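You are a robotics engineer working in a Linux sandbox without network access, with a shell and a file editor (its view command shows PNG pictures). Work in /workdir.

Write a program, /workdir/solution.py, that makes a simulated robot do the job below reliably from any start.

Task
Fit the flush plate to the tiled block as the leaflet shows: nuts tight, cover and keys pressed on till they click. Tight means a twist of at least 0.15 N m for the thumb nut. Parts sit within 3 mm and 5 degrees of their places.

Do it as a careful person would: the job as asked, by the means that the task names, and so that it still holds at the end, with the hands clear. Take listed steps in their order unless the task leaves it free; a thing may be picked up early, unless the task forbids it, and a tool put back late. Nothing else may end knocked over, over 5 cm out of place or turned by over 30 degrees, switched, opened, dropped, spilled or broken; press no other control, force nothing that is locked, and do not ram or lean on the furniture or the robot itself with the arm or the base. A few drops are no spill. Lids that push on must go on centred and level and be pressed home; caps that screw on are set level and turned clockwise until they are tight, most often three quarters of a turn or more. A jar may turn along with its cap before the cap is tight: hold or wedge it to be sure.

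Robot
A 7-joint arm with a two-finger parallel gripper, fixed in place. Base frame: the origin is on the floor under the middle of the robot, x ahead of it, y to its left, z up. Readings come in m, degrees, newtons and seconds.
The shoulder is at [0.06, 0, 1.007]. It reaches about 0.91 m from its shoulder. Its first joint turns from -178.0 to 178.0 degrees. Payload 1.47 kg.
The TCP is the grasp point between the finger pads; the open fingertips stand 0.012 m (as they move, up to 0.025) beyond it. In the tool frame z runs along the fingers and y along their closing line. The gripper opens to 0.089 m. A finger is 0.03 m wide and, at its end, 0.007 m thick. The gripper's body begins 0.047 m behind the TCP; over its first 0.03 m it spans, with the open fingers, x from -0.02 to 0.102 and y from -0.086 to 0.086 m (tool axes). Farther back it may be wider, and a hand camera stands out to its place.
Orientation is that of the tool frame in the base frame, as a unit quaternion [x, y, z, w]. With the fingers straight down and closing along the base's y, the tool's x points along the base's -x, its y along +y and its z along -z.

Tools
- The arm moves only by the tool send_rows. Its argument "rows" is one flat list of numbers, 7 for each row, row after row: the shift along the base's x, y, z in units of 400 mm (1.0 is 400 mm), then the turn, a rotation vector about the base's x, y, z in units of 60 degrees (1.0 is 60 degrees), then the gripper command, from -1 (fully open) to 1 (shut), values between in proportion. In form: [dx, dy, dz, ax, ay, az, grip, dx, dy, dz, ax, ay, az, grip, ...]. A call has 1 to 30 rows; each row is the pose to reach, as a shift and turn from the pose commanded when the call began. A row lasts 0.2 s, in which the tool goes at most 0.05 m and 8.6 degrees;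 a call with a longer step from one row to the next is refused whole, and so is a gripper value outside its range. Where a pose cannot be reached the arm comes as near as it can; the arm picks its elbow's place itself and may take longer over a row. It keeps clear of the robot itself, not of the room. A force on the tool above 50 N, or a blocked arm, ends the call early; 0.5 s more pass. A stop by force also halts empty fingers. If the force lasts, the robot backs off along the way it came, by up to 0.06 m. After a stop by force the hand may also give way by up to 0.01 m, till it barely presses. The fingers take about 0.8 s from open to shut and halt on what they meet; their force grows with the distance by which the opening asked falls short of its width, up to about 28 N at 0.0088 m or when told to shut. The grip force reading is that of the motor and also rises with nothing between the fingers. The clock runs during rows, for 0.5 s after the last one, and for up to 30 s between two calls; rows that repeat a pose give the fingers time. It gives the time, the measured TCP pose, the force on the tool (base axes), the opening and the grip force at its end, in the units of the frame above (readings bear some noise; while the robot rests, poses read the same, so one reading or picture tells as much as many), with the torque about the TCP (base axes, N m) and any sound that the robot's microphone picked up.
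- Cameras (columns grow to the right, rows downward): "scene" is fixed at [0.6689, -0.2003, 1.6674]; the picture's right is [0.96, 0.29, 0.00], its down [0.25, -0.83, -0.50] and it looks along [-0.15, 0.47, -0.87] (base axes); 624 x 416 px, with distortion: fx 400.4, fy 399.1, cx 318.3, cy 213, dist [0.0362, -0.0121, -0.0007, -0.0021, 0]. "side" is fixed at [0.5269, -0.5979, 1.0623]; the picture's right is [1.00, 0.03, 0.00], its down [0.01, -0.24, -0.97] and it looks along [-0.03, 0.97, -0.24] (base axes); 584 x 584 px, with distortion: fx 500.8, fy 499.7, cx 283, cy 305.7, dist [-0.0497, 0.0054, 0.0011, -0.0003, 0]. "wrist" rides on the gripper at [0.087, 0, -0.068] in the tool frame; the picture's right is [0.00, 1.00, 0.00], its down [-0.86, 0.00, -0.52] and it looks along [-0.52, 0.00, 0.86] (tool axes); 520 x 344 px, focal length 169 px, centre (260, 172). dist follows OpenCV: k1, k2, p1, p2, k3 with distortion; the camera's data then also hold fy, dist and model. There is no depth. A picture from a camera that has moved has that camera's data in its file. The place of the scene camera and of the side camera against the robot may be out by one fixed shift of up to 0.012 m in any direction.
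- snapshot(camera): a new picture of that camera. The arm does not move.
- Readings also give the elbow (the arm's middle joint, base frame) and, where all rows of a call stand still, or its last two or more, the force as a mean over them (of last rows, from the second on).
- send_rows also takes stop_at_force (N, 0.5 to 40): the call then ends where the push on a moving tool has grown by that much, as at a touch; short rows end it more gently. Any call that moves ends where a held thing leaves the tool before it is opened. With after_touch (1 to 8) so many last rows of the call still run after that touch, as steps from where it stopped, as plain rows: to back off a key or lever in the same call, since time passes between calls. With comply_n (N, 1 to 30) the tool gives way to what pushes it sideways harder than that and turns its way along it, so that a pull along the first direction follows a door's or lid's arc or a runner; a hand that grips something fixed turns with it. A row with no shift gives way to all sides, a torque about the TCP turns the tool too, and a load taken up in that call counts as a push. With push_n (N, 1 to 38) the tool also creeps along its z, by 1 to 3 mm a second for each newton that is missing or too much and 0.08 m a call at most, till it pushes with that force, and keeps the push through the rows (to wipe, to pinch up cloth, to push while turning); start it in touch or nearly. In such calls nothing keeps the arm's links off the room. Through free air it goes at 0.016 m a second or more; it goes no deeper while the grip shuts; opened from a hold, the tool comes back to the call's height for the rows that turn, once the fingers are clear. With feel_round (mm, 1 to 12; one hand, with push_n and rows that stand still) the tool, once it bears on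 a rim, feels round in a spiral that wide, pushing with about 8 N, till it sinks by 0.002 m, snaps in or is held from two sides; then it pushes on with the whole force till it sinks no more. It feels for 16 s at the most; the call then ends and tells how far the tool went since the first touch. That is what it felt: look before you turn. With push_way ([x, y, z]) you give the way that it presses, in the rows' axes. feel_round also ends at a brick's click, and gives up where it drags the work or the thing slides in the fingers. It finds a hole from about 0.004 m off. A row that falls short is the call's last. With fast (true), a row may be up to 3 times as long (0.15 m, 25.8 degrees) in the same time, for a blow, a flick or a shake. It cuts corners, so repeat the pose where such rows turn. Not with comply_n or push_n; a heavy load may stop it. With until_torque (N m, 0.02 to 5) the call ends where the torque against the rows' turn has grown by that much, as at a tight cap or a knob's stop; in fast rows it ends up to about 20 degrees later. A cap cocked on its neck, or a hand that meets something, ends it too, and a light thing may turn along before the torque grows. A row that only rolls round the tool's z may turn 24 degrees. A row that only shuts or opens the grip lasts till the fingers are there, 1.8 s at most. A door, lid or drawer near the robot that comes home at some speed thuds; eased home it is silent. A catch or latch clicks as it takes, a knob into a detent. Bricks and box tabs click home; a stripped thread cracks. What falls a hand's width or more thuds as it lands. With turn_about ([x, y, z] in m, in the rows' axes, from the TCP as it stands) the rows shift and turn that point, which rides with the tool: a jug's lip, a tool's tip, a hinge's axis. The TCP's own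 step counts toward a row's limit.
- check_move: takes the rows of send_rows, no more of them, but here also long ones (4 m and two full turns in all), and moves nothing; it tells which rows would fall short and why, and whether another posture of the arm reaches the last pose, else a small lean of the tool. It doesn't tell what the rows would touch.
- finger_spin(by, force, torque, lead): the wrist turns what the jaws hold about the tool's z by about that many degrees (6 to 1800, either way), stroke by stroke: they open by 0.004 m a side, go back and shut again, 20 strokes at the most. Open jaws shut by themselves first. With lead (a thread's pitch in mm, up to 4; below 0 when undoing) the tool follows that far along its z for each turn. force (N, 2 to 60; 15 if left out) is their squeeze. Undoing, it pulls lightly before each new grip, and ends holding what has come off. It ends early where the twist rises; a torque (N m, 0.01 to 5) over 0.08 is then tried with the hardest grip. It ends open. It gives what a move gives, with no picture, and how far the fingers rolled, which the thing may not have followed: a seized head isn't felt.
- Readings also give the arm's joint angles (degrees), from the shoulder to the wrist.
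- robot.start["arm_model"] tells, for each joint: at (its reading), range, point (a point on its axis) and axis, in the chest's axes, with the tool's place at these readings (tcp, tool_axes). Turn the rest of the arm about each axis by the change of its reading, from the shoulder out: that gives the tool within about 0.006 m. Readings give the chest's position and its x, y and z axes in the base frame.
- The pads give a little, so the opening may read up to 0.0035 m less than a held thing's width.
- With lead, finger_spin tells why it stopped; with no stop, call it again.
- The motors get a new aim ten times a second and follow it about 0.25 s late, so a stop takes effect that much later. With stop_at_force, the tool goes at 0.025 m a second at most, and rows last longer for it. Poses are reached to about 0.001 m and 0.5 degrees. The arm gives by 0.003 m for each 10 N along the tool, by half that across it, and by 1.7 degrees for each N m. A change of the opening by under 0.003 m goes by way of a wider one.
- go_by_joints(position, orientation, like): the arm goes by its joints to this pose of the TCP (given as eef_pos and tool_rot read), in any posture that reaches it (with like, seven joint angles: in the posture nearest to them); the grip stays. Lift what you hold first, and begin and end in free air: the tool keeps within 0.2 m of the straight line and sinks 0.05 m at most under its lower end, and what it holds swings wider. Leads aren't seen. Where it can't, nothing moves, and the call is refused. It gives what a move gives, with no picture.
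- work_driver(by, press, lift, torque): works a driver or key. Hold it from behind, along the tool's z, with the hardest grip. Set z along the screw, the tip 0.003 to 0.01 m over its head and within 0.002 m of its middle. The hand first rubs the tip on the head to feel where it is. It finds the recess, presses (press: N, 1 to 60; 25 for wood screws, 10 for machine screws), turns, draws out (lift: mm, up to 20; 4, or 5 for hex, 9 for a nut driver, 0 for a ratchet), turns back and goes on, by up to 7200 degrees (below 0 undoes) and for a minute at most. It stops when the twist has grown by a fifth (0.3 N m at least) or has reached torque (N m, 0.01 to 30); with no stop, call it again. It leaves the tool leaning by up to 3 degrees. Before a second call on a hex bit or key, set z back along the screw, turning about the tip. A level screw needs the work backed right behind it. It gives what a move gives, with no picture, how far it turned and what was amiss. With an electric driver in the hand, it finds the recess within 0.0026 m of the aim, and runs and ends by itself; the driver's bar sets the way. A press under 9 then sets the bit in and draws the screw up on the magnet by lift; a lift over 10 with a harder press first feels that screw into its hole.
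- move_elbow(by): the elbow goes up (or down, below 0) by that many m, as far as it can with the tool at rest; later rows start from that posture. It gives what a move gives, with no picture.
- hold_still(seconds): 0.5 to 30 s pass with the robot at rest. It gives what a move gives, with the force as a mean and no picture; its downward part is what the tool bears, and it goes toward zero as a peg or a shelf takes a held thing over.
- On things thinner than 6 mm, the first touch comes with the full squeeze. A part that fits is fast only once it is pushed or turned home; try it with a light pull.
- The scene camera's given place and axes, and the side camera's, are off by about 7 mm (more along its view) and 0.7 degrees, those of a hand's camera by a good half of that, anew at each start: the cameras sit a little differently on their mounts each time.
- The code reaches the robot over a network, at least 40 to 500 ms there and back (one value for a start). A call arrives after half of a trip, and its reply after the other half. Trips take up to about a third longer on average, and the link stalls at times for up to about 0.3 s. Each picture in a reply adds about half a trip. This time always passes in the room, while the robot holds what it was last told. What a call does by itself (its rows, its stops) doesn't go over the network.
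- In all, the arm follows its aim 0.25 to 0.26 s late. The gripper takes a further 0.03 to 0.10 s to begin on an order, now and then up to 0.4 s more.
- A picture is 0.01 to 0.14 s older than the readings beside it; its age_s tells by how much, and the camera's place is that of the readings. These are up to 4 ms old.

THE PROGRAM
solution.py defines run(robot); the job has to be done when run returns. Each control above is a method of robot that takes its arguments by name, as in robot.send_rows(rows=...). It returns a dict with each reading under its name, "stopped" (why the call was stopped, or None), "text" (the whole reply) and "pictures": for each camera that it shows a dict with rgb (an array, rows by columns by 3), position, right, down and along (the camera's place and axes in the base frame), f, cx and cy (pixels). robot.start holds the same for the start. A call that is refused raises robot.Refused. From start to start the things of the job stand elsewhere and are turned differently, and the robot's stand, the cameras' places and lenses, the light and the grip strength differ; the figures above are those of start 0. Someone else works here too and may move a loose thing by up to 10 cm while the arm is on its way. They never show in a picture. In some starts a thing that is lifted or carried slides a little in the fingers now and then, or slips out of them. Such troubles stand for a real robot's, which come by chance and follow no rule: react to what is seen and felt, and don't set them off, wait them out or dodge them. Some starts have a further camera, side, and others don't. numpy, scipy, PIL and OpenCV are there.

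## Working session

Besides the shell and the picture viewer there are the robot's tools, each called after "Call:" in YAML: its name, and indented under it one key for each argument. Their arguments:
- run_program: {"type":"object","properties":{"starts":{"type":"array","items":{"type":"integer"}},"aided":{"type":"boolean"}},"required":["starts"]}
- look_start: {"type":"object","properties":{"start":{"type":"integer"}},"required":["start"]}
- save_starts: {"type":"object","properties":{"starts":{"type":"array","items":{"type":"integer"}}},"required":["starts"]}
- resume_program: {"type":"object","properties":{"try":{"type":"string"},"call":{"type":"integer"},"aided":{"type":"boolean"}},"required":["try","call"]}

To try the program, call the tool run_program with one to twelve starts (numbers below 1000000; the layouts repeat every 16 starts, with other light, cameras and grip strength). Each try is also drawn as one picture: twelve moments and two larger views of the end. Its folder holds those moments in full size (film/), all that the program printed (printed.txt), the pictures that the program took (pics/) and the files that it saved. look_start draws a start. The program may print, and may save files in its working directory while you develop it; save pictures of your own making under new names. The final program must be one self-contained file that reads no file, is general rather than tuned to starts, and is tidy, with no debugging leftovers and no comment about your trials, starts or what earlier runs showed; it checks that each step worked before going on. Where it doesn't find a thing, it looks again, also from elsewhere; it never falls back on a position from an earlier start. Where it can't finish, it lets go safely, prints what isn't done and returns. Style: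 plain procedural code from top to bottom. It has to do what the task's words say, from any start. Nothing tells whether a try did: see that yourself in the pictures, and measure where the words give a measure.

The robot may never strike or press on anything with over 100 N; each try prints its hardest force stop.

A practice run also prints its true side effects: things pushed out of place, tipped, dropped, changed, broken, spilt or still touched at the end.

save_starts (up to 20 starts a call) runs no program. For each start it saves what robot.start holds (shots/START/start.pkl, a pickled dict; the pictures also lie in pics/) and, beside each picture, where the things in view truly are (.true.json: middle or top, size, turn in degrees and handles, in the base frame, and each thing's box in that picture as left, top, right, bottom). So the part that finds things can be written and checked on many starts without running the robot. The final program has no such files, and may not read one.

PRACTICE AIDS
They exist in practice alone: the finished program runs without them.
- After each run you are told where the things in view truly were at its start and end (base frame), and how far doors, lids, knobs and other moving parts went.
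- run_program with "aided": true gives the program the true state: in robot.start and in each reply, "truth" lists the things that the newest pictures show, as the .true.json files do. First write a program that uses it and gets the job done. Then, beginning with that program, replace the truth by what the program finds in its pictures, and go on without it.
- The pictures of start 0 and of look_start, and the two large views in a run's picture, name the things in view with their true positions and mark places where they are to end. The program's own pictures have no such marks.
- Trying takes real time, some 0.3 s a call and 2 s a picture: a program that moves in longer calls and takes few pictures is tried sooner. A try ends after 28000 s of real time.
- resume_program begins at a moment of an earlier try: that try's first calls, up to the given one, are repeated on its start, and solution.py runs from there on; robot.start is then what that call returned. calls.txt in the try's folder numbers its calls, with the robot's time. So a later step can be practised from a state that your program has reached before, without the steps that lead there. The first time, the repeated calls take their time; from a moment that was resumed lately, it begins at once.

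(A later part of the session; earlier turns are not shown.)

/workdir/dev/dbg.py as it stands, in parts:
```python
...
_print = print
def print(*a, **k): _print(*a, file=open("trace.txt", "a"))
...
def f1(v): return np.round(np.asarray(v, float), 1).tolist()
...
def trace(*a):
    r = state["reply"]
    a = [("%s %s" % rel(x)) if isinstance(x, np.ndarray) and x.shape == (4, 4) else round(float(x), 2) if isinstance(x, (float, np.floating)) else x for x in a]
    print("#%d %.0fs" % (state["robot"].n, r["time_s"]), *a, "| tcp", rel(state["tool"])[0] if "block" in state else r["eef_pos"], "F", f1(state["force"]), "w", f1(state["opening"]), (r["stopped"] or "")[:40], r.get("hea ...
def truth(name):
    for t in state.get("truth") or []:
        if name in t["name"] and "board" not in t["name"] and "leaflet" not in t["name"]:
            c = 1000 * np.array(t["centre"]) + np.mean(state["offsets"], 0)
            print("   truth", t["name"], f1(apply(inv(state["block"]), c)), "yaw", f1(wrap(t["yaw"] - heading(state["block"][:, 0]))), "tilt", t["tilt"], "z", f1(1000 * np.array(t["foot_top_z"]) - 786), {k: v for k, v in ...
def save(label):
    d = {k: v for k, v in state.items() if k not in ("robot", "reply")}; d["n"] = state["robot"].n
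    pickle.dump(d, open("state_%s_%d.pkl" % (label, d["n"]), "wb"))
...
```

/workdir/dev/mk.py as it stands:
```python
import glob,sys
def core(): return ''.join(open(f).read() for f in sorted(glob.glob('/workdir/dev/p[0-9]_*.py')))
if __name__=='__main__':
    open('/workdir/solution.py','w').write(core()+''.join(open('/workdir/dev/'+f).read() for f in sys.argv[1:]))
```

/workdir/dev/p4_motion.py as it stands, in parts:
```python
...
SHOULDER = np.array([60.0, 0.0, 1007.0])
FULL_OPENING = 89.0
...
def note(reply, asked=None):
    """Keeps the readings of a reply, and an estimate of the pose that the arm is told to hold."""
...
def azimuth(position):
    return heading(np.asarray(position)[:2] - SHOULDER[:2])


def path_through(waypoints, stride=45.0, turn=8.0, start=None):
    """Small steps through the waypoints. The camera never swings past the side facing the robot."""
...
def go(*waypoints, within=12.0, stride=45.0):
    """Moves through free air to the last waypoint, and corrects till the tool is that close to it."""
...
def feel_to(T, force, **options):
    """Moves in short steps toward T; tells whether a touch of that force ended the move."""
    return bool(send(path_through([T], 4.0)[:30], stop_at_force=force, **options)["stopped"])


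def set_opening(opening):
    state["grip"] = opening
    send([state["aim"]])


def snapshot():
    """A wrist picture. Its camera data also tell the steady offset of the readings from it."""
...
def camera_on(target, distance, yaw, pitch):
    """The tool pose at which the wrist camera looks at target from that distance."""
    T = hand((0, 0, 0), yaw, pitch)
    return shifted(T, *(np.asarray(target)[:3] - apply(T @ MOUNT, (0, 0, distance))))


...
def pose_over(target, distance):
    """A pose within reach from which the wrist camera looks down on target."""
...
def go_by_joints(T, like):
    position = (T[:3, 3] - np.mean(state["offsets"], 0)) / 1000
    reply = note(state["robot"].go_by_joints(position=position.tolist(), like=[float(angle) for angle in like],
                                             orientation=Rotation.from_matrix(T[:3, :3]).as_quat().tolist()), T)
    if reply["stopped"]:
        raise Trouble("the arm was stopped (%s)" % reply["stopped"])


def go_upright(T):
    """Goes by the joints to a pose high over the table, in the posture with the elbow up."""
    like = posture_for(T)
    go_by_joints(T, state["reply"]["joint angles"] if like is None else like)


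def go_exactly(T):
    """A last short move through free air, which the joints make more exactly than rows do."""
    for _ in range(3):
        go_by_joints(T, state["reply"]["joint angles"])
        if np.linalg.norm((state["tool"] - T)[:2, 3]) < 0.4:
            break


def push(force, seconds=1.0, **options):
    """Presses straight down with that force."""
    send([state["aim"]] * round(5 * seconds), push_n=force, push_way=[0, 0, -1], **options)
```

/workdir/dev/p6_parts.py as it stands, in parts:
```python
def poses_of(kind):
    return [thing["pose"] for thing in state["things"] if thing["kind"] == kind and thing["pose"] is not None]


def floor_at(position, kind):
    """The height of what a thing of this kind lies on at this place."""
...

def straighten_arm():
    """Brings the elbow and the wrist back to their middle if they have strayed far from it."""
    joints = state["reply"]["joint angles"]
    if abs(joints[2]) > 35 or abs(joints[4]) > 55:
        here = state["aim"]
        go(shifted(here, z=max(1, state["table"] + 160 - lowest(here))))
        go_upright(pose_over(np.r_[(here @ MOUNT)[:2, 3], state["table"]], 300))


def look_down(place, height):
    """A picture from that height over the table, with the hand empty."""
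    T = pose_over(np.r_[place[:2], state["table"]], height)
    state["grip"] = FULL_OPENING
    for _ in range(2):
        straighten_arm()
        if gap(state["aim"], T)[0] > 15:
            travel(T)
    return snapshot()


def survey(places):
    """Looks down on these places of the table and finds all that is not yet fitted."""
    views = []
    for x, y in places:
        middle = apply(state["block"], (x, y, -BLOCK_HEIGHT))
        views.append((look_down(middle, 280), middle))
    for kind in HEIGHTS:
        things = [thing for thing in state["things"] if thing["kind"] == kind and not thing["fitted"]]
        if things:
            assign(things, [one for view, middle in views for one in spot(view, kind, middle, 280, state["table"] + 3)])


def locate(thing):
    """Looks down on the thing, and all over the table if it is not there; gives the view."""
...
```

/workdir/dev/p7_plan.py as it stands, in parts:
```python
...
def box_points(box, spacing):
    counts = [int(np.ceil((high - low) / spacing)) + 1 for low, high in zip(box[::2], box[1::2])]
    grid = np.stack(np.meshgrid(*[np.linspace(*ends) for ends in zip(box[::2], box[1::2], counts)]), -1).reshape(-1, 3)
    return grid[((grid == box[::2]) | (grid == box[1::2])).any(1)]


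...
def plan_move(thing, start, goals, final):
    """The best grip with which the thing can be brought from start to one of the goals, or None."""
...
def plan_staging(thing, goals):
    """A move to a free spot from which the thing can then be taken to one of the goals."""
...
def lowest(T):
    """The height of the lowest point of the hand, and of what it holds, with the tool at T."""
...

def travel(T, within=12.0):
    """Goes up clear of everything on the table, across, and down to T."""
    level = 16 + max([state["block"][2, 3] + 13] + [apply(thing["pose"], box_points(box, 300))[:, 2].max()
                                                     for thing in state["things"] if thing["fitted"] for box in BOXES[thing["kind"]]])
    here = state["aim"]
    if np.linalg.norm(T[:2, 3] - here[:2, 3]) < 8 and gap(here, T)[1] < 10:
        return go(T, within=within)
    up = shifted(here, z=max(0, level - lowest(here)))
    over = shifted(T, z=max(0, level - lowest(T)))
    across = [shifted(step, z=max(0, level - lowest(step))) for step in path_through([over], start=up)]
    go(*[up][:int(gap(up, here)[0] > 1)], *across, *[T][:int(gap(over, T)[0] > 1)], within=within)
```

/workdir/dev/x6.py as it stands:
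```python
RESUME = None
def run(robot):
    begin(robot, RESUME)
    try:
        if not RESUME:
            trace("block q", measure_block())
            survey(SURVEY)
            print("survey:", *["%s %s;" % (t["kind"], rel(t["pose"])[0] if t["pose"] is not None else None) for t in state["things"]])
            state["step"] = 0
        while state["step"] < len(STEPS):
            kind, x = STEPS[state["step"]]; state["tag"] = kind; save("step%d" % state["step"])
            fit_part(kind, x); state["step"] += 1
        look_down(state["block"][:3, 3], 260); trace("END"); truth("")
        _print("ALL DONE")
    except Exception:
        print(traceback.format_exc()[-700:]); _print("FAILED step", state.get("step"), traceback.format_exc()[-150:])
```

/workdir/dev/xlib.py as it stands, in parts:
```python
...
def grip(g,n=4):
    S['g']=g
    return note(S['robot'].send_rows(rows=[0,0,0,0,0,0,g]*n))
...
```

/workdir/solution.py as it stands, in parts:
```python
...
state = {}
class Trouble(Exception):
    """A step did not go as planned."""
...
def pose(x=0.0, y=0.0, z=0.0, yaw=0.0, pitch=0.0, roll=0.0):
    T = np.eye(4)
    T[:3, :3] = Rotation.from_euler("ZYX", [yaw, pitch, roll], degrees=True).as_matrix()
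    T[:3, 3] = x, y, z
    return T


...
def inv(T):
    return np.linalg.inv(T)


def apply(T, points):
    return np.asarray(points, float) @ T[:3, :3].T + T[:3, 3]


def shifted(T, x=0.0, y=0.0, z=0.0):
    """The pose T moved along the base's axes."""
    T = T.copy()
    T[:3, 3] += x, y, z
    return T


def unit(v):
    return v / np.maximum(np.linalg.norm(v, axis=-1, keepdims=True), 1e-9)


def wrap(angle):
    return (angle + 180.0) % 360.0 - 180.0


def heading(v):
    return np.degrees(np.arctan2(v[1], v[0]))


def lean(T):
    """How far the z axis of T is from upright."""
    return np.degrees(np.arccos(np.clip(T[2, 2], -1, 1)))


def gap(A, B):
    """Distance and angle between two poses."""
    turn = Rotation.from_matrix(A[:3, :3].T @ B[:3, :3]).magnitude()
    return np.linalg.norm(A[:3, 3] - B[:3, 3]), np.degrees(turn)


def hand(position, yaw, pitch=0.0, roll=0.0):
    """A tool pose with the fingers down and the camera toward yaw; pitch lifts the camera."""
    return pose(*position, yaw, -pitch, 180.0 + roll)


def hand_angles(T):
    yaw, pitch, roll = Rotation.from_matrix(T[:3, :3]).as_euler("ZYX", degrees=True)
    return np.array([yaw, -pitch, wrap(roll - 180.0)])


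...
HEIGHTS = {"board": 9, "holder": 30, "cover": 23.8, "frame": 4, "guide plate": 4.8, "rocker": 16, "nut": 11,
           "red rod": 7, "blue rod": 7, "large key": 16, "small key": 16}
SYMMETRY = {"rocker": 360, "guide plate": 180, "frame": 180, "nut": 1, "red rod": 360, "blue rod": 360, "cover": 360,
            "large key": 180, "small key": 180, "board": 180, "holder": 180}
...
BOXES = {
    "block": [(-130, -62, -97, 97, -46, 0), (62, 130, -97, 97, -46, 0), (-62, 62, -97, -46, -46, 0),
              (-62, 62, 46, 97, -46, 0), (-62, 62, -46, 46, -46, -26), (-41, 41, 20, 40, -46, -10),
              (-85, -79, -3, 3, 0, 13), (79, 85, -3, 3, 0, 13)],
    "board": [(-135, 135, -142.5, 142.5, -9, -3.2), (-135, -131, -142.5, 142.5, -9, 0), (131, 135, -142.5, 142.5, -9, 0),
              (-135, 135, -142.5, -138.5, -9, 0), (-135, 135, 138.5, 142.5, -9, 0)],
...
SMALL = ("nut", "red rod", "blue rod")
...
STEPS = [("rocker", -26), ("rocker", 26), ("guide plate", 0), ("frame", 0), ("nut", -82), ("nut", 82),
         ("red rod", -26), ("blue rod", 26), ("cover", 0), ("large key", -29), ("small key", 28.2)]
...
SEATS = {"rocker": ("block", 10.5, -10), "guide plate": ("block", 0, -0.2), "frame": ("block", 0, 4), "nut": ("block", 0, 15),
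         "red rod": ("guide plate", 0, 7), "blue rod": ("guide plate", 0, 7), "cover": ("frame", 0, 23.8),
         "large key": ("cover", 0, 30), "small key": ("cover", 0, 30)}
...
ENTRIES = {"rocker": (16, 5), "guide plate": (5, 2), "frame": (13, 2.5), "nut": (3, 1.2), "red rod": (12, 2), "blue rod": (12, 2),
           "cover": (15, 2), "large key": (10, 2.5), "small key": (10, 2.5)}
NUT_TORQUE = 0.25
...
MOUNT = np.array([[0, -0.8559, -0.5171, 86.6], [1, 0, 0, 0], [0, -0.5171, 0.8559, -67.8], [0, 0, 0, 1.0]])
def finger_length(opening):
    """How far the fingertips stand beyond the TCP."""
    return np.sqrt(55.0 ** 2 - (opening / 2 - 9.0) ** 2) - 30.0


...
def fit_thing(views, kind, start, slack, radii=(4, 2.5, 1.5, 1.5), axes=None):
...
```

View /tmp/bad2.png

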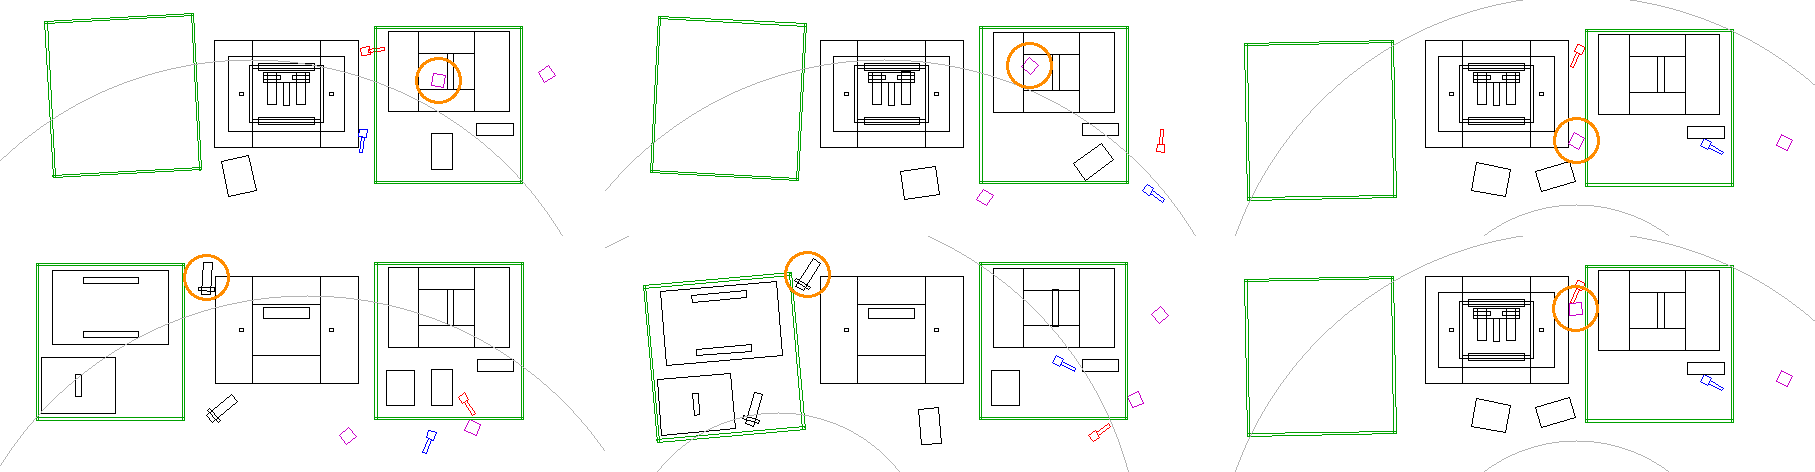

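View /tmp/bad1.png

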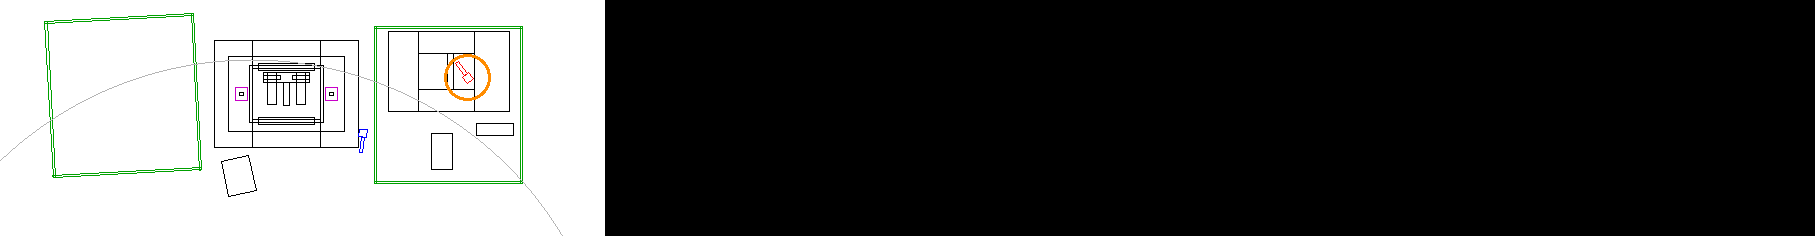

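```bash
cd /workdir/dev; cat > p8_work.py <<'E'
# ---------------------------------------------------------------- taking and carrying

def choose_plan(thing, goals):
    return plan_move(thing, thing["pose"], goals, True) or plan_staging(thing, goals)


def hover(thing, plan):
    """Brings the open hand to just over the place where it is to grip."""
    state["grip"] = plan["width"] + 2 * plan["spare"]
    travel(shifted(thing["pose"] @ plan["pose"], z=28), within=3)


def take(thing, goals):
    """Finds the thing, measures it from two sides and grips it; gives the plan that it follows."""
    kind = thing["kind"]
    views = [locate(thing)]
    hover(thing, choose_plan(thing, goals))
    views.append(snapshot())
    slack = (3, 3, 4, 8, 0, 4) if kind.endswith("rod") else (3, 3, 2, 2, 2, 0 if kind == "nut" else 3)
    T, quality = fit_thing(views, kind, thing["pose"], slack, (8, 5, 3, 2, 1.5, 1.5))
    near = fit_thing(views[1:], kind, T, (0.01,) * 6, (1.5, 1.5))[1]
    trace("refit", kind, T, quality, near)
    if min(quality, near) < 0.5:
        raise Trouble("the %s is not where it was" % kind)
    thing["pose"] = T if lean(T) > 3 else pose(*T[:3, 3], heading(T[:, 0]))
    plan = choose_plan(thing, goals)
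    trace("plan", plan["final"], plan["cost"], plan["spare"], f1(hand_angles(plan["pose"])), f1(plan["pose"][:3, 3]), plan["goal"])
    hover(thing, plan)
    target = thing["pose"] @ plan["pose"]
    go_exactly(shifted(target, z=16))
    feel_to(target, 5)
    if state["tool"][2, 3] > target[2, 3] + 1:
        feel_to(target, 4)
    trace("down", target)
    if gap(state["tool"], target)[0] > 3:
        raise Trouble("the fingers met something beside the %s" % kind)
    set_opening(0)
    if not -4 < state["opening"] - plan["width"] < 2.5:
        raise Trouble("the fingers did not close on the %s" % kind)
    seat = inv(plan["pose"])
    x, _, z = (inv(state["tool"]) @ thing["pose"] - seat)[:3, 3]
    state.update(held=(thing, shifted(seat, x, 0, z)), width=state["opening"], taken_at=state["tool"])
    if plan["final"] and see_hold()[1] < 0.55:
        raise Trouble("the fingers do not hold the %s as planned" % kind)
    return plan


def held_pose():
    return state["tool"] @ state["held"][1]


def tool_for(T):
    """The tool pose that puts the held thing at T."""
    return T @ inv(state["held"][1])


def still_gripped():
    return state["opening"] > state["width"] - 3


def see_hold():
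    """The held thing's pose in the tool's frame as a new picture shows it, and how well it matches."""
    thing, seat = state["held"]
    view = snapshot()
    axes = view["tool"] @ pose(*seat[:3, 3])
    fits = []
    for slide in (0, 4, 8, -4):
        fits.append(fit_thing([view], thing["kind"], view["tool"] @ pose(z=slide) @ seat, (1, 0.3, 2, 0.3, 3, 0.3),
                              (6, 4, 3, 2, 1.5, 1.5), axes))
        if fits[-1][1] > 0.7:
            break
    T, quality = max(fits, key=lambda fit: fit[1])
    trace("hold q", quality, "shift", f1((inv(view["tool"]) @ T - seat)[:3, 3]), "turn", f1(Rotation.from_matrix((inv(view["tool"]) @ T @ inv(seat))[:3, :3]).as_rotvec(degrees=True)), *held_truth(thing, view["tool"] @ seat))
    return inv(view["tool"]) @ T, quality


def check_hold():
    """Makes sure that the thing is still in the fingers, and notes it if it has slid there."""
    thing, seat = state["held"]
    if not still_gripped():
        raise Trouble("the %s slipped out of the fingers" % thing["kind"])
    seen, quality = see_hold()
    if quality < 0.5:
        raise Trouble("the %s has moved too far in the fingers" % thing["kind"])
    across = np.linalg.norm(np.cross((seen - seat)[:3, 3], unit(seat[:3, 3] - MOUNT[:3, 3])))
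    if across > 0.8 or gap(seen, seat)[1] > (3 if thing["kind"] in SMALL else 1):
        state["held"] = thing, seen
        trace("SLID", across)


def lift(height=14.0):
    go(shifted(state["aim"], z=height), stride=7)


def let_go(spare=3.0):
    state["held"][0]["pose"] = held_pose()
    state["held"] = None
    set_opening(state["width"] + 2 * spare)
    go_by_joints(shifted(state["tool"], z=12), state["reply"]["joint angles"])
    go(shifted(state["aim"], z=14))


def set_down(tool, place):
    """Lowers the held thing till it touches near that tool pose, and leaves it lying at place."""
    thing = state["held"][0]
    if gap(state["tool"], tool)[0] > 3:
        lift()
        travel(shifted(tool, z=20), within=3)
        feel_to(shifted(tool, z=-4), 3)
    trace("set down", held_pose())
    let_go()
    thing["pose"] = place


def recover(thing):
    """After a mishap: frees the hand, and puts what it still holds back where it lay."""
    note(state["robot"].hold_still(seconds=0.5))
    if state["held"] and still_gripped():
        set_down(state["taken_at"], thing["pose"])
    elif state["held"]:
        place = held_pose()[:3, 3]
        state["held"] = None
        thing["pose"] = pose(*place[:2], floor_at(place, thing["kind"]) + HEIGHTS[thing["kind"]])
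        lift(25)
    else:
        set_opening(min(max(state["grip"], state["opening"] + 5), FULL_OPENING))
        lift(30)


# ---------------------------------------------------------------- fitting the parts

def fitted_pose(kind):
    """The measured pose of a fitted part, level and facing the same way as the block."""
    local = inv(state["block"]) @ poses_of(kind)[0]
    return state["block"] @ pose(local[0, 3], local[1, 3], 0, wrap(2 * heading(local[:, 0])) / 2)


def seat_of(kind, x):
    """Where the part is to end."""
    base, y, z = SEATS[kind]
    return (state["block"] if base == "block" else fitted_pose(base)) @ pose(x, y, z, roll=-90 * kind.endswith("rod"))


def goals_for(kind, seat):
    """The poses at which the hand may leave the part, each with a cost."""
    if kind.endswith("rod"):
        return [(pose(*seat[:2, 3], seat[2, 3] + rise, azimuth(seat[:3, 3]) + 90 + yaw, 0, -90), abs(yaw) / 10 + rise / 3)
                for yaw in (0, 15, -15, 30, -30) for rise in (16, 20, 24)]
    if kind == "nut":
        return [(seat @ pose(z=6, yaw=yaw), 0) for yaw in range(0, 360, 60)]
    return [(seat @ pose(yaw=yaw), 0) for yaw in range(0, 360, SYMMETRY[kind])]


def insert(kind, goal):
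    """Lowers the held part into its place; where it catches, it lifts it, looks and feels again."""
    entry, enough = ENTRIES[kind]
    if kind.endswith("rod"):
        entry = state["block"][2, 3] + 35 - goal[2, 3]
    lift()
    travel(tool_for(shifted(goal, z=entry + 8)), within=3)
    for attempt in range(4):
        check_hold()
        go_exactly(tool_for(shifted(goal, z=entry + 1.5)))
        feel_to(tool_for(shifted(goal, z=-1.5)), 5)
        trace("lowered", held_pose())
        if attempt and held_pose()[2, 3] - goal[2, 3] > enough:
            push(6, 0.4, feel_round=2 + attempt)
            trace("felt", held_pose(), state["reply"]["text"].split("chest axes")[1][50:200].replace("\n", " "))
        if held_pose()[2, 3] - goal[2, 3] <= enough and still_gripped():
            return
        go(tool_for(shifted(goal, z=entry + 6)), stride=5)
    raise Trouble("the %s does not go into its place" % kind)


def press(point, force):
    """Presses on a point with the tips of the shut fingers."""
    T = hand(point + (0, 0, finger_length(0)), heading(state["block"][:, 1]))
    state["grip"] = 0
    travel(shifted(T, z=14), within=3)
    go_exactly(shifted(T, z=2.5))
    push(min(force, 4), 1.2)
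    push(force)
    trace("pressed", force)
    go(shifted(T, z=14), stride=7)


def clicked():
    return 2 * sum(sound in ("snap", "click") for sound in state["sounds"]) > len(state["sounds"])


def click_on(kind, seat):
    """Presses the part till it is heard to click."""
    for x, force in ((0, 6), (0, 10), (-12, 12), (12, 12), (0, 16)):
        if not clicked():
            press(apply(seat, (3.1 + 7 * x if kind == "cover" else x, 0, 0)), force + 4 * (kind == "cover"))
    if not clicked():
        raise Trouble("the %s does not click on" % kind)


def screw_down():
    """Turns the held nut down its stud till the twist has reached its mark twice in a row."""
    state["held"][0]["pose"] = held_pose()
    state["held"], tight = None, 0
    for _ in range(6):
        reply = note(state["robot"].finger_spin(by=90 if tight else 1440, force=15, torque=NUT_TORQUE, lead=1.0))
        state["grip"] = 34
        trace("spun", reply["fingers rolled"], f1(hand_angles(state["tool"])), reply["joint angles"][6])
        if reply["stopped"] and "twist" not in reply["stopped"]:
            break
        tight = tight + 1 if reply["stopped"] and (abs(reply["fingers rolled"]) < 30 or not tight) else 0
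        if tight == 2:
            return lift(25)
    raise Trouble("the nut does not get tight")


def measure_fit(thing, seat):
    """Measures the part from two sides; tells whether it sits in its place."""
    kind = thing["kind"]
    views = [snapshot()]
    state["grip"] = FULL_OPENING
    travel(camera_on(seat[:3, 3], 150, azimuth(seat[:3, 3]) + 40, 20))
    views.append(snapshot())
    slack = (2, 4, 2, 3, 0, 3) if kind.endswith("rod") else (2, 2, 3, 3, 3, 0 if kind == "nut" else 2)
    fits = [fit_thing(views, kind, start, slack, (5, 3, 2, 1.5, 1.5)) for start in (seat, thing["pose"])]
    thing["pose"], quality = max(fits, key=lambda fit: fit[1])
    off = inv(seat) @ thing["pose"]
    turn = 0 if kind == "nut" or kind.endswith("rod") else abs(wrap(2 * heading(off[:, 0])) / 2)
    tilt = np.degrees(np.arccos(min(1, off[1, 1]))) if kind.endswith("rod") else lean(off)
    trace("measured", kind, thing["pose"], quality, "off", f1(off[:3, 3]), turn, tilt); truth(kind, seat)
    return quality > 0.5 and np.linalg.norm(off[:3, 3]) < 2.2 and max(turn, tilt) < 4


def fit_once(thing, seat):
    """One go at fitting the part; tells whether it then sits in its place."""
    kind = thing["kind"]
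    plan = take(thing, goals_for(kind, seat))
    if not plan["final"]:
        set_down(tool_for(plan["goal"]), plan["goal"])
        return False
    state["sounds"] = []
    if kind != "nut" or np.linalg.norm((held_pose() - seat)[:2, 3]) > 4:
        insert(kind, plan["goal"])
    if kind == "nut":
        screw_down()
    else:
        if kind == "cover":
            push(10)
        let_go()
        if kind == "cover" or kind.endswith("key"):
            click_on(kind, seat)
    return measure_fit(thing, seat)


def fit_part(kind, x):
    seat = seat_of(kind, x)
    loose = [thing for thing in state["things"] if thing["kind"] == kind and not thing["fitted"]]
    thing = min(loose, key=lambda thing: np.inf if thing["pose"] is None else gap(thing["pose"], seat)[0])
    reason, shaken = "the %s does not sit in its place" % kind, False
    for _ in range(8):
        try:
            if shaken:
                recover(thing)
                shaken = False
            if fit_once(thing, seat):
                thing["fitted"] = True
                return
        except (Trouble, state["robot"].Refused) as trouble:
            reason, shaken = str(trouble), True
            trace("TROUBLE", reason); truth(kind); give_up_early(reason)
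    raise Trouble(reason)


def set_up(robot):
    start = robot.start
    kinds = ["board", "board", "holder"] + [kind for kind, _ in STEPS]
    state.update(robot=robot, arm=start["arm_model"], chest=pose(*(1000 * np.array(start["chest position"]))), mount=MOUNT,
                 calibrated=False, grip=FULL_OPENING, offsets=[np.zeros(3)], held=None, sounds=[],
                 things=[{"kind": kind, "pose": None, "fitted": False} for kind in kinds])
    note(start)


E
python3 - <<'E'
s=open('p7_plan.py').read()
a=s.index('def travel')
s=s[:a]+'''def strained():
    """Whether the elbow or the wrist has strayed far from its middle."""
    joints = state["reply"]["joint angles"]
    return abs(joints[2]) > 35 or abs(joints[4]) > 55 or abs(joints[6]) > 150


def travel(T, within=12.0):
    """Goes up clear of everything on the table, across, and down to T."""
    level = 16 + max([state["block"][2, 3] + 13] + [apply(thing["pose"], box_points(box, 300))[:, 2].max()
                                                     for thing in state["things"] if thing["fitted"] for box in BOXES[thing["kind"]]])
    here = state["aim"]
    if np.linalg.norm(T[:2, 3] - here[:2, 3]) < 8 and gap(here, T)[1] < 10:
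        return go(T, within=within)
    if hand_angles(T)[1] > 50 > hand_angles(here)[1]:
        travel(hand(T[:3, 3] + (0, 0, 50), azimuth(T[:3, 3])))
        go_upright(shifted(T, z=55))
    elif hand_angles(here)[1] > 50 or strained() and not state["held"]:
        go(shifted(here, z=max(1, level + 60 - lowest(here))))
        outward = unit(here[:2, 3] - SHOULDER[:2])
        reach = np.clip(np.linalg.norm(here[:2, 3] - SHOULDER[:2]), 380, 580)
        go_upright(hand((*SHOULDER[:2] + reach * outward, level + 100), heading(outward)))
    here = state["aim"]
    up = shifted(here, z=max(0, level - lowest(here)))
    over = shifted(T, z=max(0, level - lowest(T)))
    across = [shifted(step, z=max(0, level - lowest(step))) for step in path_through([over], start=up)]
    go(*[up][:int(gap(up, here)[0] > 1)], *across, *[T][:int(gap(over, T)[0] > 1)], within=within)


'''
open('p7_plan.py','w').write(s)
s=open('p6_parts.py').read()
a=s.index('def straighten_arm'); b=s.index('def survey')
s=s[:a]+'''def look_down(place, height):
    """A picture from that height over the table, with the hand empty."""
    T = pose_over(np.r_[place[:2], state["table"]], height)
    state["grip"] = FULL_OPENING
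    if gap(state["aim"], T)[0] > 15:
        travel(T)
    return snapshot()


'''+s[b:]
open('p6_parts.py','w').write(s)
s=open('p4_motion.py').read()
s=s.replace('''    for _ in range(3):
        go_by_joints(T, state["reply"]["joint angles"])
        if np.linalg.norm((state["tool"] - T)[:2, 3]) < 0.4:
            break
''','''    if gap(state["tool"], T)[1] > 5:
        go(T)
    for _ in range(2):
        go_by_joints(T, state["reply"]["joint angles"])
        miss = (state["tool"] - T)[:3, 3]
        if np.linalg.norm(miss[:2]) < 0.4:
            break
        T = shifted(T, *(-0.7 * miss[:2]))
''')
open('p4_motion.py','w').write(s)
s=open('dbg.py').read()
a=s.index('def truth'); b=s.index('def save')
s=s[:a]+'''TN={"rocker":"rocker","guide plate":"guide plate","frame":"mounting frame","nut":"thumb nut","red rod":"push rod","blue rod":"push rod","cover":"cover plate","large key":"large flush key","small key":"small flush key"}
def tc(t): return 1000 * np.array(t["centre"]) + np.mean(state["offsets"], 0)
def truth(kind=None, near=None):
    for t in state.get("truth") or []:
        if (t["name"] == TN[kind] if kind else t["name"] in TN.values()) and (near is None or np.linalg.norm(tc(t) - near[:3, 3]) < 30):
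            print("   truth", t["name"], f1(apply(inv(state["block"]), tc(t))), "yaw", f1(wrap(t["yaw"] - heading(state["block"][:, 0]))), "tilt", t["tilt"], "z", f1(1000 * np.array(t["foot_top_z"]) - 786))
def held_truth(thing, T):
    k = thing["kind"]
    mid = apply(T, {"rocker": (0, 0, -8), "guide plate": (0, 0, 3.1), "frame": (0, 0, 3.5), "nut": (0, 0, -5.5), "cover": (0, 0, -11.9)}.get(k, (0, 14, 0) if "rod" in k else (0, 0, -8)))
    ts = [t for t in state.get("truth") or [] if t["name"] == TN[k]]
    if not ts: return ()
    t = min(ts, key=lambda t: np.linalg.norm(tc(t) - mid))
    return "TRUE", f1(state["tool"][:3, :3].T @ (tc(t) - mid)), "tilt", t["tilt"]
def give_up_early(reason):
    state.setdefault("troubles", []).append((state.get("step"), reason[:60]))
    if state["troubles"].count(state["troubles"][-1]) >= 3: raise RuntimeError("thrice: " + reason)
'''+s[b:]
open('dbg.py','w').write(s)
s=open('x6.py').read()
s=s.replace('truth("")','truth()').replace('_print("ALL DONE")','_print("ALL DONE", state.get("troubles"))').replace('traceback.format_exc()[-150:])','traceback.format_exc()[-150:], state.get("troubles"))')
open('x6.py','w').write(s)
E
python3 mk.py dbg.py x6.py; python3 -m pyflakes ../solution.py 2>/dev/null | head; python3 -c "import ast;ast.parse(open('/workdir/solution.py').read())"
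```

```text
(no output)
```

```bash
cd /workdir/dev; sed -i 's/    elif hand_angles(here)\[1\] > 50 or strained() and not state\["held"\]:/    elif hand_angles(here)[1] > 50 > hand_angles(T)[1] or strained() and not state["held"]:/' p7_plan.py; python3 mk.py dbg.py x6.py; grep -n "strained()" ../solution.py
```

```text
911:def strained():
927:    elif hand_angles(here)[1] > 50 > hand_angles(T)[1] or strained() and not state["held"]:
```

Call:
run_program:
  starts: [16,17,19,20,24,29]
  aided: true

```text
start 16: the program ran to its end; ended at 622 s after 220 calls; force stops 0; side effects: none; picture: runs/023_start16/film.png
truly, at the start (base frame, m): rocker middle [0.312, 0.517, 0.754], turned -143.0 degrees; push rod middle [0.778, 0.007, 0.747], turned -49.0 degrees; rocker middle [0.314, 0.367, 0.748], turned -150.0 degrees; push rod middle [0.7, -0.053, 0.747], turned -172.0 degrees; guide plate middle [0.177, 0.606, 0.754], turned -48.0 degrees; mounting frame middle [0.322, 0.659, 0.753], turned -48.0 degrees; thumb nut middle [0.839, 0.133, 0.745], turned -125.0 degrees; thumb nut middle [0.478, 0.161, 0.745], turned -78.0 degrees; cover plate middle [0.728, 0.233, 0.758], turned -45.0 degrees; large flush key middle [0.413, 0.263, 0.748], turned -126.0 degrees; small flush key middle [0.664, 0.067, 0.754], turned 81.0 degrees; rocker board middle [0.276, 0.618, 0.744], turned -48.0 degrees; tiled block middle [0.491, 0.414, 0.769], turned -45.0 degrees
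truly, at the end (base frame, m): rocker middle [0.516, 0.403, 0.768], turned -45.0 degrees; push rod middle [0.473, 0.431, 0.779], turned 151.0 degrees; rocker middle [0.48, 0.439, 0.768], turned -44.0 degrees; push rod middle [0.7, -0.053, 0.747], turned -172.0 degrees; guide plate middle [0.491, 0.413, 0.789], turned -45.0 degrees; mounting frame middle [0.493, 0.414, 0.793], turned 135.0 degrees; thumb nut middle [0.549, 0.356, 0.795], turned -66.0 degrees; thumb nut middle [0.433, 0.472, 0.795], turned -89.0 degrees; cover plate middle [0.728, 0.233, 0.758], turned -45.0 degrees; large flush key middle [0.413, 0.263, 0.748], turned -126.0 degrees; small flush key middle [0.664, 0.067, 0.754], turned 81.0 degrees; tiled block middle [0.491, 0.414, 0.769], turned -45.0 degrees; rocker board middle [0.276, 0.618, 0.744], turned -48.0 degrees; flush plate leaflet middle [0.676, 0.655, 0.873], turned -48.0 degrees; key board middle [0.686, 0.191, 0.758], turned -45.0 degrees
FAILED step 6                                                     ^^^^^^^^^^^^^^^^^^^^^^^^^^^^^^^^^^^^^^^
RuntimeError: thrice: there is no way to grip the red rod
 [(6, 'there is no way to grip the red rod'), (6, 'there is no way to grip the red rod'), (6, 'there is no way to grip the red rod')]

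start 17: the program ran to its end; ended at 597 s after 207 calls; force stops 0; side effects: rod red is still touched; picture: runs/023_start17/film.png
truly, at the start (base frame, m): rocker middle [0.319, 0.096, 0.748], turned -179.0 degrees; push rod middle [0.381, -0.4, 0.753], turned -8.0 degrees; rocker middle [0.349, -0.029, 0.748], turned -7.0 degrees; push rod middle [0.297, -0.569, 0.747], turned -79.0 degrees; guide plate middle [0.393, 0.24, 0.754], turned -88.0 degrees; mounting frame middle [0.538, 0.187, 0.753], turned -88.0 degrees; thumb nut middle [0.297, -0.365, 0.745], turned 27.0 degrees; thumb nut middle [0.377, -0.359, 0.751], turned 20.0 degrees; cover plate middle [0.53, -0.4, 0.758], turned -90.0 degrees; large flush key middle [0.334, -0.196, 0.748], turned -35.0 degrees; small flush key middle [0.546, -0.594, 0.748], turned -113.0 degrees; tiled block middle [0.49, -0.105, 0.769], turned -90.0 degrees; key board middle [0.47, -0.4, 0.758], turned -90.0 degrees; flush plate leaflet middle [0.79, -0.159, 0.873], turned -95.0 degrees; rocker board middle [0.476, 0.185, 0.744], turned -88.0 degrees
truly, at the end (base frame, m): rocker middle [0.5, -0.131, 0.768], turned -90.0 degrees; push rod middle [0.46, -0.061, 0.855], turned 84.0 degrees; rocker middle [0.501, -0.079, 0.768], turned -90.0 degrees; push rod middle [0.297, -0.569, 0.747], turned -79.0 degrees; guide plate middle [0.49, -0.105, 0.789], turned -90.0 degrees; mounting frame middle [0.491, -0.105, 0.793], turned 90.0 degrees; thumb nut middle [0.49, -0.187, 0.795], turned -28.0 degrees; thumb nut middle [0.49, -0.023, 0.795], turned 28.0 degrees; cover plate middle [0.53, -0.4, 0.758], turned -90.0 degrees; large flush key middle [0.334, -0.196, 0.748], turned -35.0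 degrees; small flush key middle [0.546, -0.594, 0.748], turned -113.0 degrees; tiled block middle [0.49, -0.105, 0.769], turned -90.0 degrees; rocker board middle [0.476, 0.185, 0.744], turned -88.0 degrees; flush plate leaflet middle [0.79, -0.159, 0.873], turned -95.0 degrees; key board middle [0.47, -0.4, 0.758], turned -90.0 degrees
FAILED step 6                                                    ^^^^^^^^^^^^^^^^^^^^^^^^^^^^^^^^^^^^^^^
RuntimeError: thrice: it found no way there; nothing moved
 [(6, 'it found no way there; nothing moved'), (6, 'it found no way there; nothing moved'), (6, 'it found no way there; nothing moved')]

start 19: the program ran to its end; ended at 621 s after 200 calls; force stops 0; side effects: cover stock is still touched; picture: runs/023_start19/film.png
truly, at the start (base frame, m): rocker middle [0.264, 0.457, 0.754], turned 128.0 degrees; push rod middle [0.71, 0.008, 0.747], turned -40.0 degrees; rocker middle [0.306, 0.333, 0.748], turned -91.0 degrees; push rod middle [0.777, 0.004, 0.747], turned 149.0 degrees; guide plate middle [0.161, 0.602, 0.754], turned -47.0 degrees; mounting frame middle [0.305, 0.658, 0.753], turned -47.0 degrees; thumb nut middle [0.442, 0.188, 0.745], turned -89.0 degrees; thumb nut middle [0.565, 0.074, 0.745], turned -118.0 degrees; cover plate middle [0.728, 0.233, 0.758], turned -45.0 degrees; large flush key middle [0.564, 0.193, 0.754], turned -45.0 degrees; small flush key middle [0.624, 0.109, 0.754], turned 87.0 degrees; rocker board middle [0.259, 0.615, 0.744], turned -47.0 degrees; tiled block middle [0.491, 0.414, 0.769], turned -45.0 degrees
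truly, at the end (base frame, m): rocker middle [0.517, 0.403, 0.768], turned -45.0 degrees; push rod middle [0.71, 0.008, 0.747], turned -40.0 degrees; rocker middle [0.481, 0.439, 0.768], turned -45.0 degrees; push rod middle [0.777, 0.004, 0.747], turned 149.0 degrees; guide plate middle [0.492, 0.414, 0.789], turned -45.0 degrees; mounting frame middle [0.492, 0.414, 0.793], turned 135.0 degrees; thumb nut middle [0.433, 0.472, 0.795], turned -94.0 degrees; thumb nut middle [0.549, 0.356, 0.795], turned -123.0 degrees; cover plate middle [0.729, 0.234, 0.758], turned -45.0 degrees; large flush key middle [0.564, 0.193, 0.754], turned -45.0 degrees; small flush key middle [0.624, 0.109, 0.754], turned 87.0 degrees; key board middle [0.686, 0.191, 0.758], turned -45.0 degrees; blue pyjama top middle [1.006, 0.158, 0.769], its own corners (two of the hem, then the upper outer ends) [[1.055, 0.178, 0.742], [1.004, 0.136, 0.741], [0.961, 0.083, 0.741], [1.026, 0.231, 0.741]], the middle of its top edge [0.957, 0.13, 0.762], 20% lying open
FAILED step 6                                            ^^^^^^^^^^^^^^^^^^^^^^^^^^^^^^^^^^^^^^^
RuntimeError: thrice: the fingers met something beside the red rod
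 [(5, 'the fingers met something beside the nut'), (6, 'the fingers met something beside the red rod'), (6, 'the fingers met something beside the red rod'), (6, 'the fingers met something beside the red rod')]

start 20: the program ran to its end; ended at 807 s after 268 calls; force stops 0; side effects: none; picture: runs/023_start20/film.png
truly, at the start (base frame, m): rocker middle [0.266, 0.402, 0.754], turned -46.0 degrees; push rod middle [0.785, -0.089, 0.747], turned 14.0 degrees; rocker middle [0.43, 0.176, 0.748], turned -11.0 degrees; push rod middle [0.696, -0.012, 0.753], turned 38.0 degrees; guide plate middle [0.191, 0.479, 0.754], turned -46.0 degrees; mounting frame middle [0.335, 0.536, 0.753], turned -46.0 degrees; thumb nut middle [0.533, 0.017, 0.745], turned -136.0 degrees; thumb nut middle [0.823, -0.024, 0.745], turned 43.0 degrees; cover plate middle [0.764, 0.127, 0.758], turned -45.0 degrees; large flush key middle [0.503, 0.11, 0.748], turned -56.0 degrees; small flush key middle [0.653, 0.033, 0.754], turned -45.0 degrees
truly, at the end (base frame, m): rocker middle [0.552, 0.297, 0.768], turned -45.0 degrees; push rod middle [0.509, 0.326, 0.779], turned 150.0 degrees; rocker middle [0.516, 0.333, 0.768], turned -45.0 degrees; push rod middle [0.696, -0.012, 0.753], turned 38.0 degrees; guide plate middle [0.526, 0.308, 0.789], turned -45.0 degrees; mounting frame middle [0.527, 0.307, 0.793], turned 135.0 degrees; thumb nut middle [0.469, 0.366, 0.795], turned -149.0 degrees; thumb nut middle [0.585, 0.25, 0.795], turned 75.0 degrees; cover plate middle [0.764, 0.127, 0.758], turned -45.0 degrees; large flush key middle [0.503, 0.11, 0.748], turned -56.0 degrees; small flush key middle [0.653, 0.033, 0.754], turned -45.0 degrees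; tiled block middle [0.527, 0.308, 0.769], turned -45.0 degrees; rocker board middle [0.29, 0.493, 0.744], turned -46.0 degrees; key board middle [0.721, 0.085, 0.758], turned -45.0 degrees; flush plate leaflet middle [0.807, 0.453, 0.873], turned -44.0 degrees
FAILED step 6                                                     ^^^^^^^^^^^^^^^^^^^^^^^^^^^^^^^^^^^^^^^
RuntimeError: thrice: there is no way to grip the red rod
 [(2, 'the arm did not get where it was sent (stopped in row 7: the'), (6, 'there is no way to grip the red rod'), (6, 'there is no way to grip the red rod'), (6, 'there is no way to grip the red rod')]

start 24: the program ran to its end; ended at 553 s after 179 calls; force stops 0; side effects: none; picture: runs/023_start24/film.png
truly, at the start (base frame, m): rocker middle [0.373, 0.231, 0.748], turned 99.0 degrees; push rod middle [0.608, -0.001, 0.747], turned 66.0 degrees; rocker middle [0.401, 0.39, 0.754], turned 170.0 degrees; push rod middle [0.442, -0.248, 0.753], turned 151.0 degrees; guide plate middle [0.41, 0.522, 0.754], turned -89.0 degrees; mounting frame middle [0.554, 0.465, 0.753], turned -89.0 degrees; thumb nut middle [0.582, -0.353, 0.745], turned -10.0 degrees; thumb nut middle [0.451, -0.378, 0.745], turned 65.0 degrees; cover plate middle [0.575, -0.151, 0.758], turned -90.0 degrees; large flush key middle [0.384, 0.155, 0.748], turned 170.0 degrees; small flush key middle [0.39, 0.038, 0.748], turned -164.0 degrees; tiled block middle [0.54, 0.145, 0.769], turned -90.0 degrees; rocker board middle [0.492, 0.465, 0.744], turned -89.0 degrees
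truly, at the end (base frame, m): rocker middle [0.551, 0.171, 0.768], turned -89.0 degrees; push rod middle [0.608, -0.001, 0.747], turned 66.0 degrees; rocker middle [0.551, 0.119, 0.768], turned -90.0 degrees; push rod middle [0.442, -0.248, 0.753], turned 151.0 degrees; guide plate middle [0.54, 0.146, 0.789], turned -90.0 degrees; mounting frame middle [0.54, 0.145, 0.793], turned -90.0 degrees; thumb nut middle [0.54, 0.227, 0.795], turned 23.0 degrees; thumb nut middle [0.54, 0.063, 0.795], turned 78.0 degrees; cover plate middle [0.575, -0.151, 0.758], turned -90.0 degrees; large flush key middle [0.384, 0.155, 0.748], turned 170.0 degrees; small flush key middle [0.39, 0.038, 0.748], turned -164.0 degrees; tiled block middle [0.54, 0.145, 0.769], turned -90.0 degrees; key board middle [0.515, -0.151, 0.758], turned -90.0 degrees; flush plate leaflet middle [0.84, 0.145, 0.873], turned -90.0 degrees; teal mailer front wall middle [0.617, 0.185, 0.483], turned to 0.0 degrees (shut 90.0, open 0.0); blue pyjama top middle [0.724, -0.399, 0.769], its own corners (two of the hem, then the upper outer ends) [[0.772, -0.419, 0.742], [0.706, -0.414, 0.741], [0.638, -0.42, 0.741], [0.789, -0.362, 0.741]], the middle of its top edge [0.669, -0.385, 0.762], 20% lying open
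truly, parts that move: teal mailer front wall turns from 90 (shut) to 0 (open) degrees: 0 at the start, 0 to 0 on the way, 0 at the end
FAILED step 6                                                         ^^^^^^^^^^^^^^^^^^^^^^^^^^^^^^^^^^^^^^^
RuntimeError: thrice: the red rod is not where it was
 [(6, 'the red rod is not where it was'), (6, 'the red rod is not where it was'), (6, 'the red rod is not where it was')]

start 29: the program ran to its end; ended at 599 s after 187 calls; force stops 0; side effects: none; picture: runs/023_start29/film.png
truly, at the start (base frame, m): rocker middle [0.333, 0.458, 0.754], turned 74.0 degrees; push rod middle [0.694, 0.323, 0.752], turned -128.0 degrees; rocker middle [0.168, 0.464, 0.748], turned 61.0 degrees; push rod middle [0.564, 0.22, 0.747], turned 130.0 degrees; guide plate middle [0.217, 0.565, 0.754], turned -42.0 degrees; mounting frame middle [0.357, 0.632, 0.753], turned -42.0 degrees; thumb nut middle [0.737, -0.063, 0.745], turned 134.0 degrees; thumb nut middle [0.887, 0.069, 0.745], turned -102.0 degrees; cover plate middle [0.764, 0.198, 0.758], turned -45.0 degrees; large flush key middle [0.36, 0.334, 0.748], turned 147.0 degrees; small flush key middle [0.653, 0.104, 0.754], turned -45.0 degrees
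truly, at the end (base frame, m): rocker middle [0.516, 0.404, 0.768], turned -45.0 degrees; push rod middle [0.694, 0.323, 0.752], turned -128.0 degrees; rocker middle [0.552, 0.368, 0.768], turned -45.0 degrees; push rod middle [0.564, 0.22, 0.747], turned 130.0 degrees; guide plate middle [0.527, 0.379, 0.789], turned -45.0 degrees; mounting frame middle [0.527, 0.378, 0.793], turned 135.0 degrees; thumb nut middle [0.585, 0.32, 0.795], turned 177.0 degrees; thumb nut middle [0.469, 0.436, 0.795], turned -60.0 degrees; cover plate middle [0.764, 0.198, 0.758], turned -45.0 degrees; large flush key middle [0.36, 0.334, 0.748], turned 147.0 degrees; small flush key middle [0.653, 0.104, 0.754], turned -45.0 degrees; tiled block middle [0.527, 0.378, 0.769], turned -45.0 degrees; key board middle [0.721, 0.156, 0.758], turned -45.0 degrees; flush plate leaflet middle [0.742, 0.588, 0.873], turned -51.0 degrees; blue pyjama top middle [1.042, 0.123, 0.769], its own corners (two of the hem, then the upper outer ends) [[1.09, 0.143, 0.742], [1.04, 0.1, 0.741], [0.996, 0.048, 0.741], [1.061, 0.196, 0.741]], the middle of its top edge [0.993, 0.095, 0.762], 20% lying open; rocker board middle [0.315, 0.586, 0.744], turned -42.0 degrees
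FAILED step 6                                                     ^^^^^^^^^^^^^^^^^^^^^^^^^^^^^^^^^^^^^^^
RuntimeError: thrice: there is no way to grip the red rod
 [(6, 'there is no way to grip the red rod'), (6, 'there is no way to grip the red rod'), (6, 'there is no way to grip the red rod')]
```

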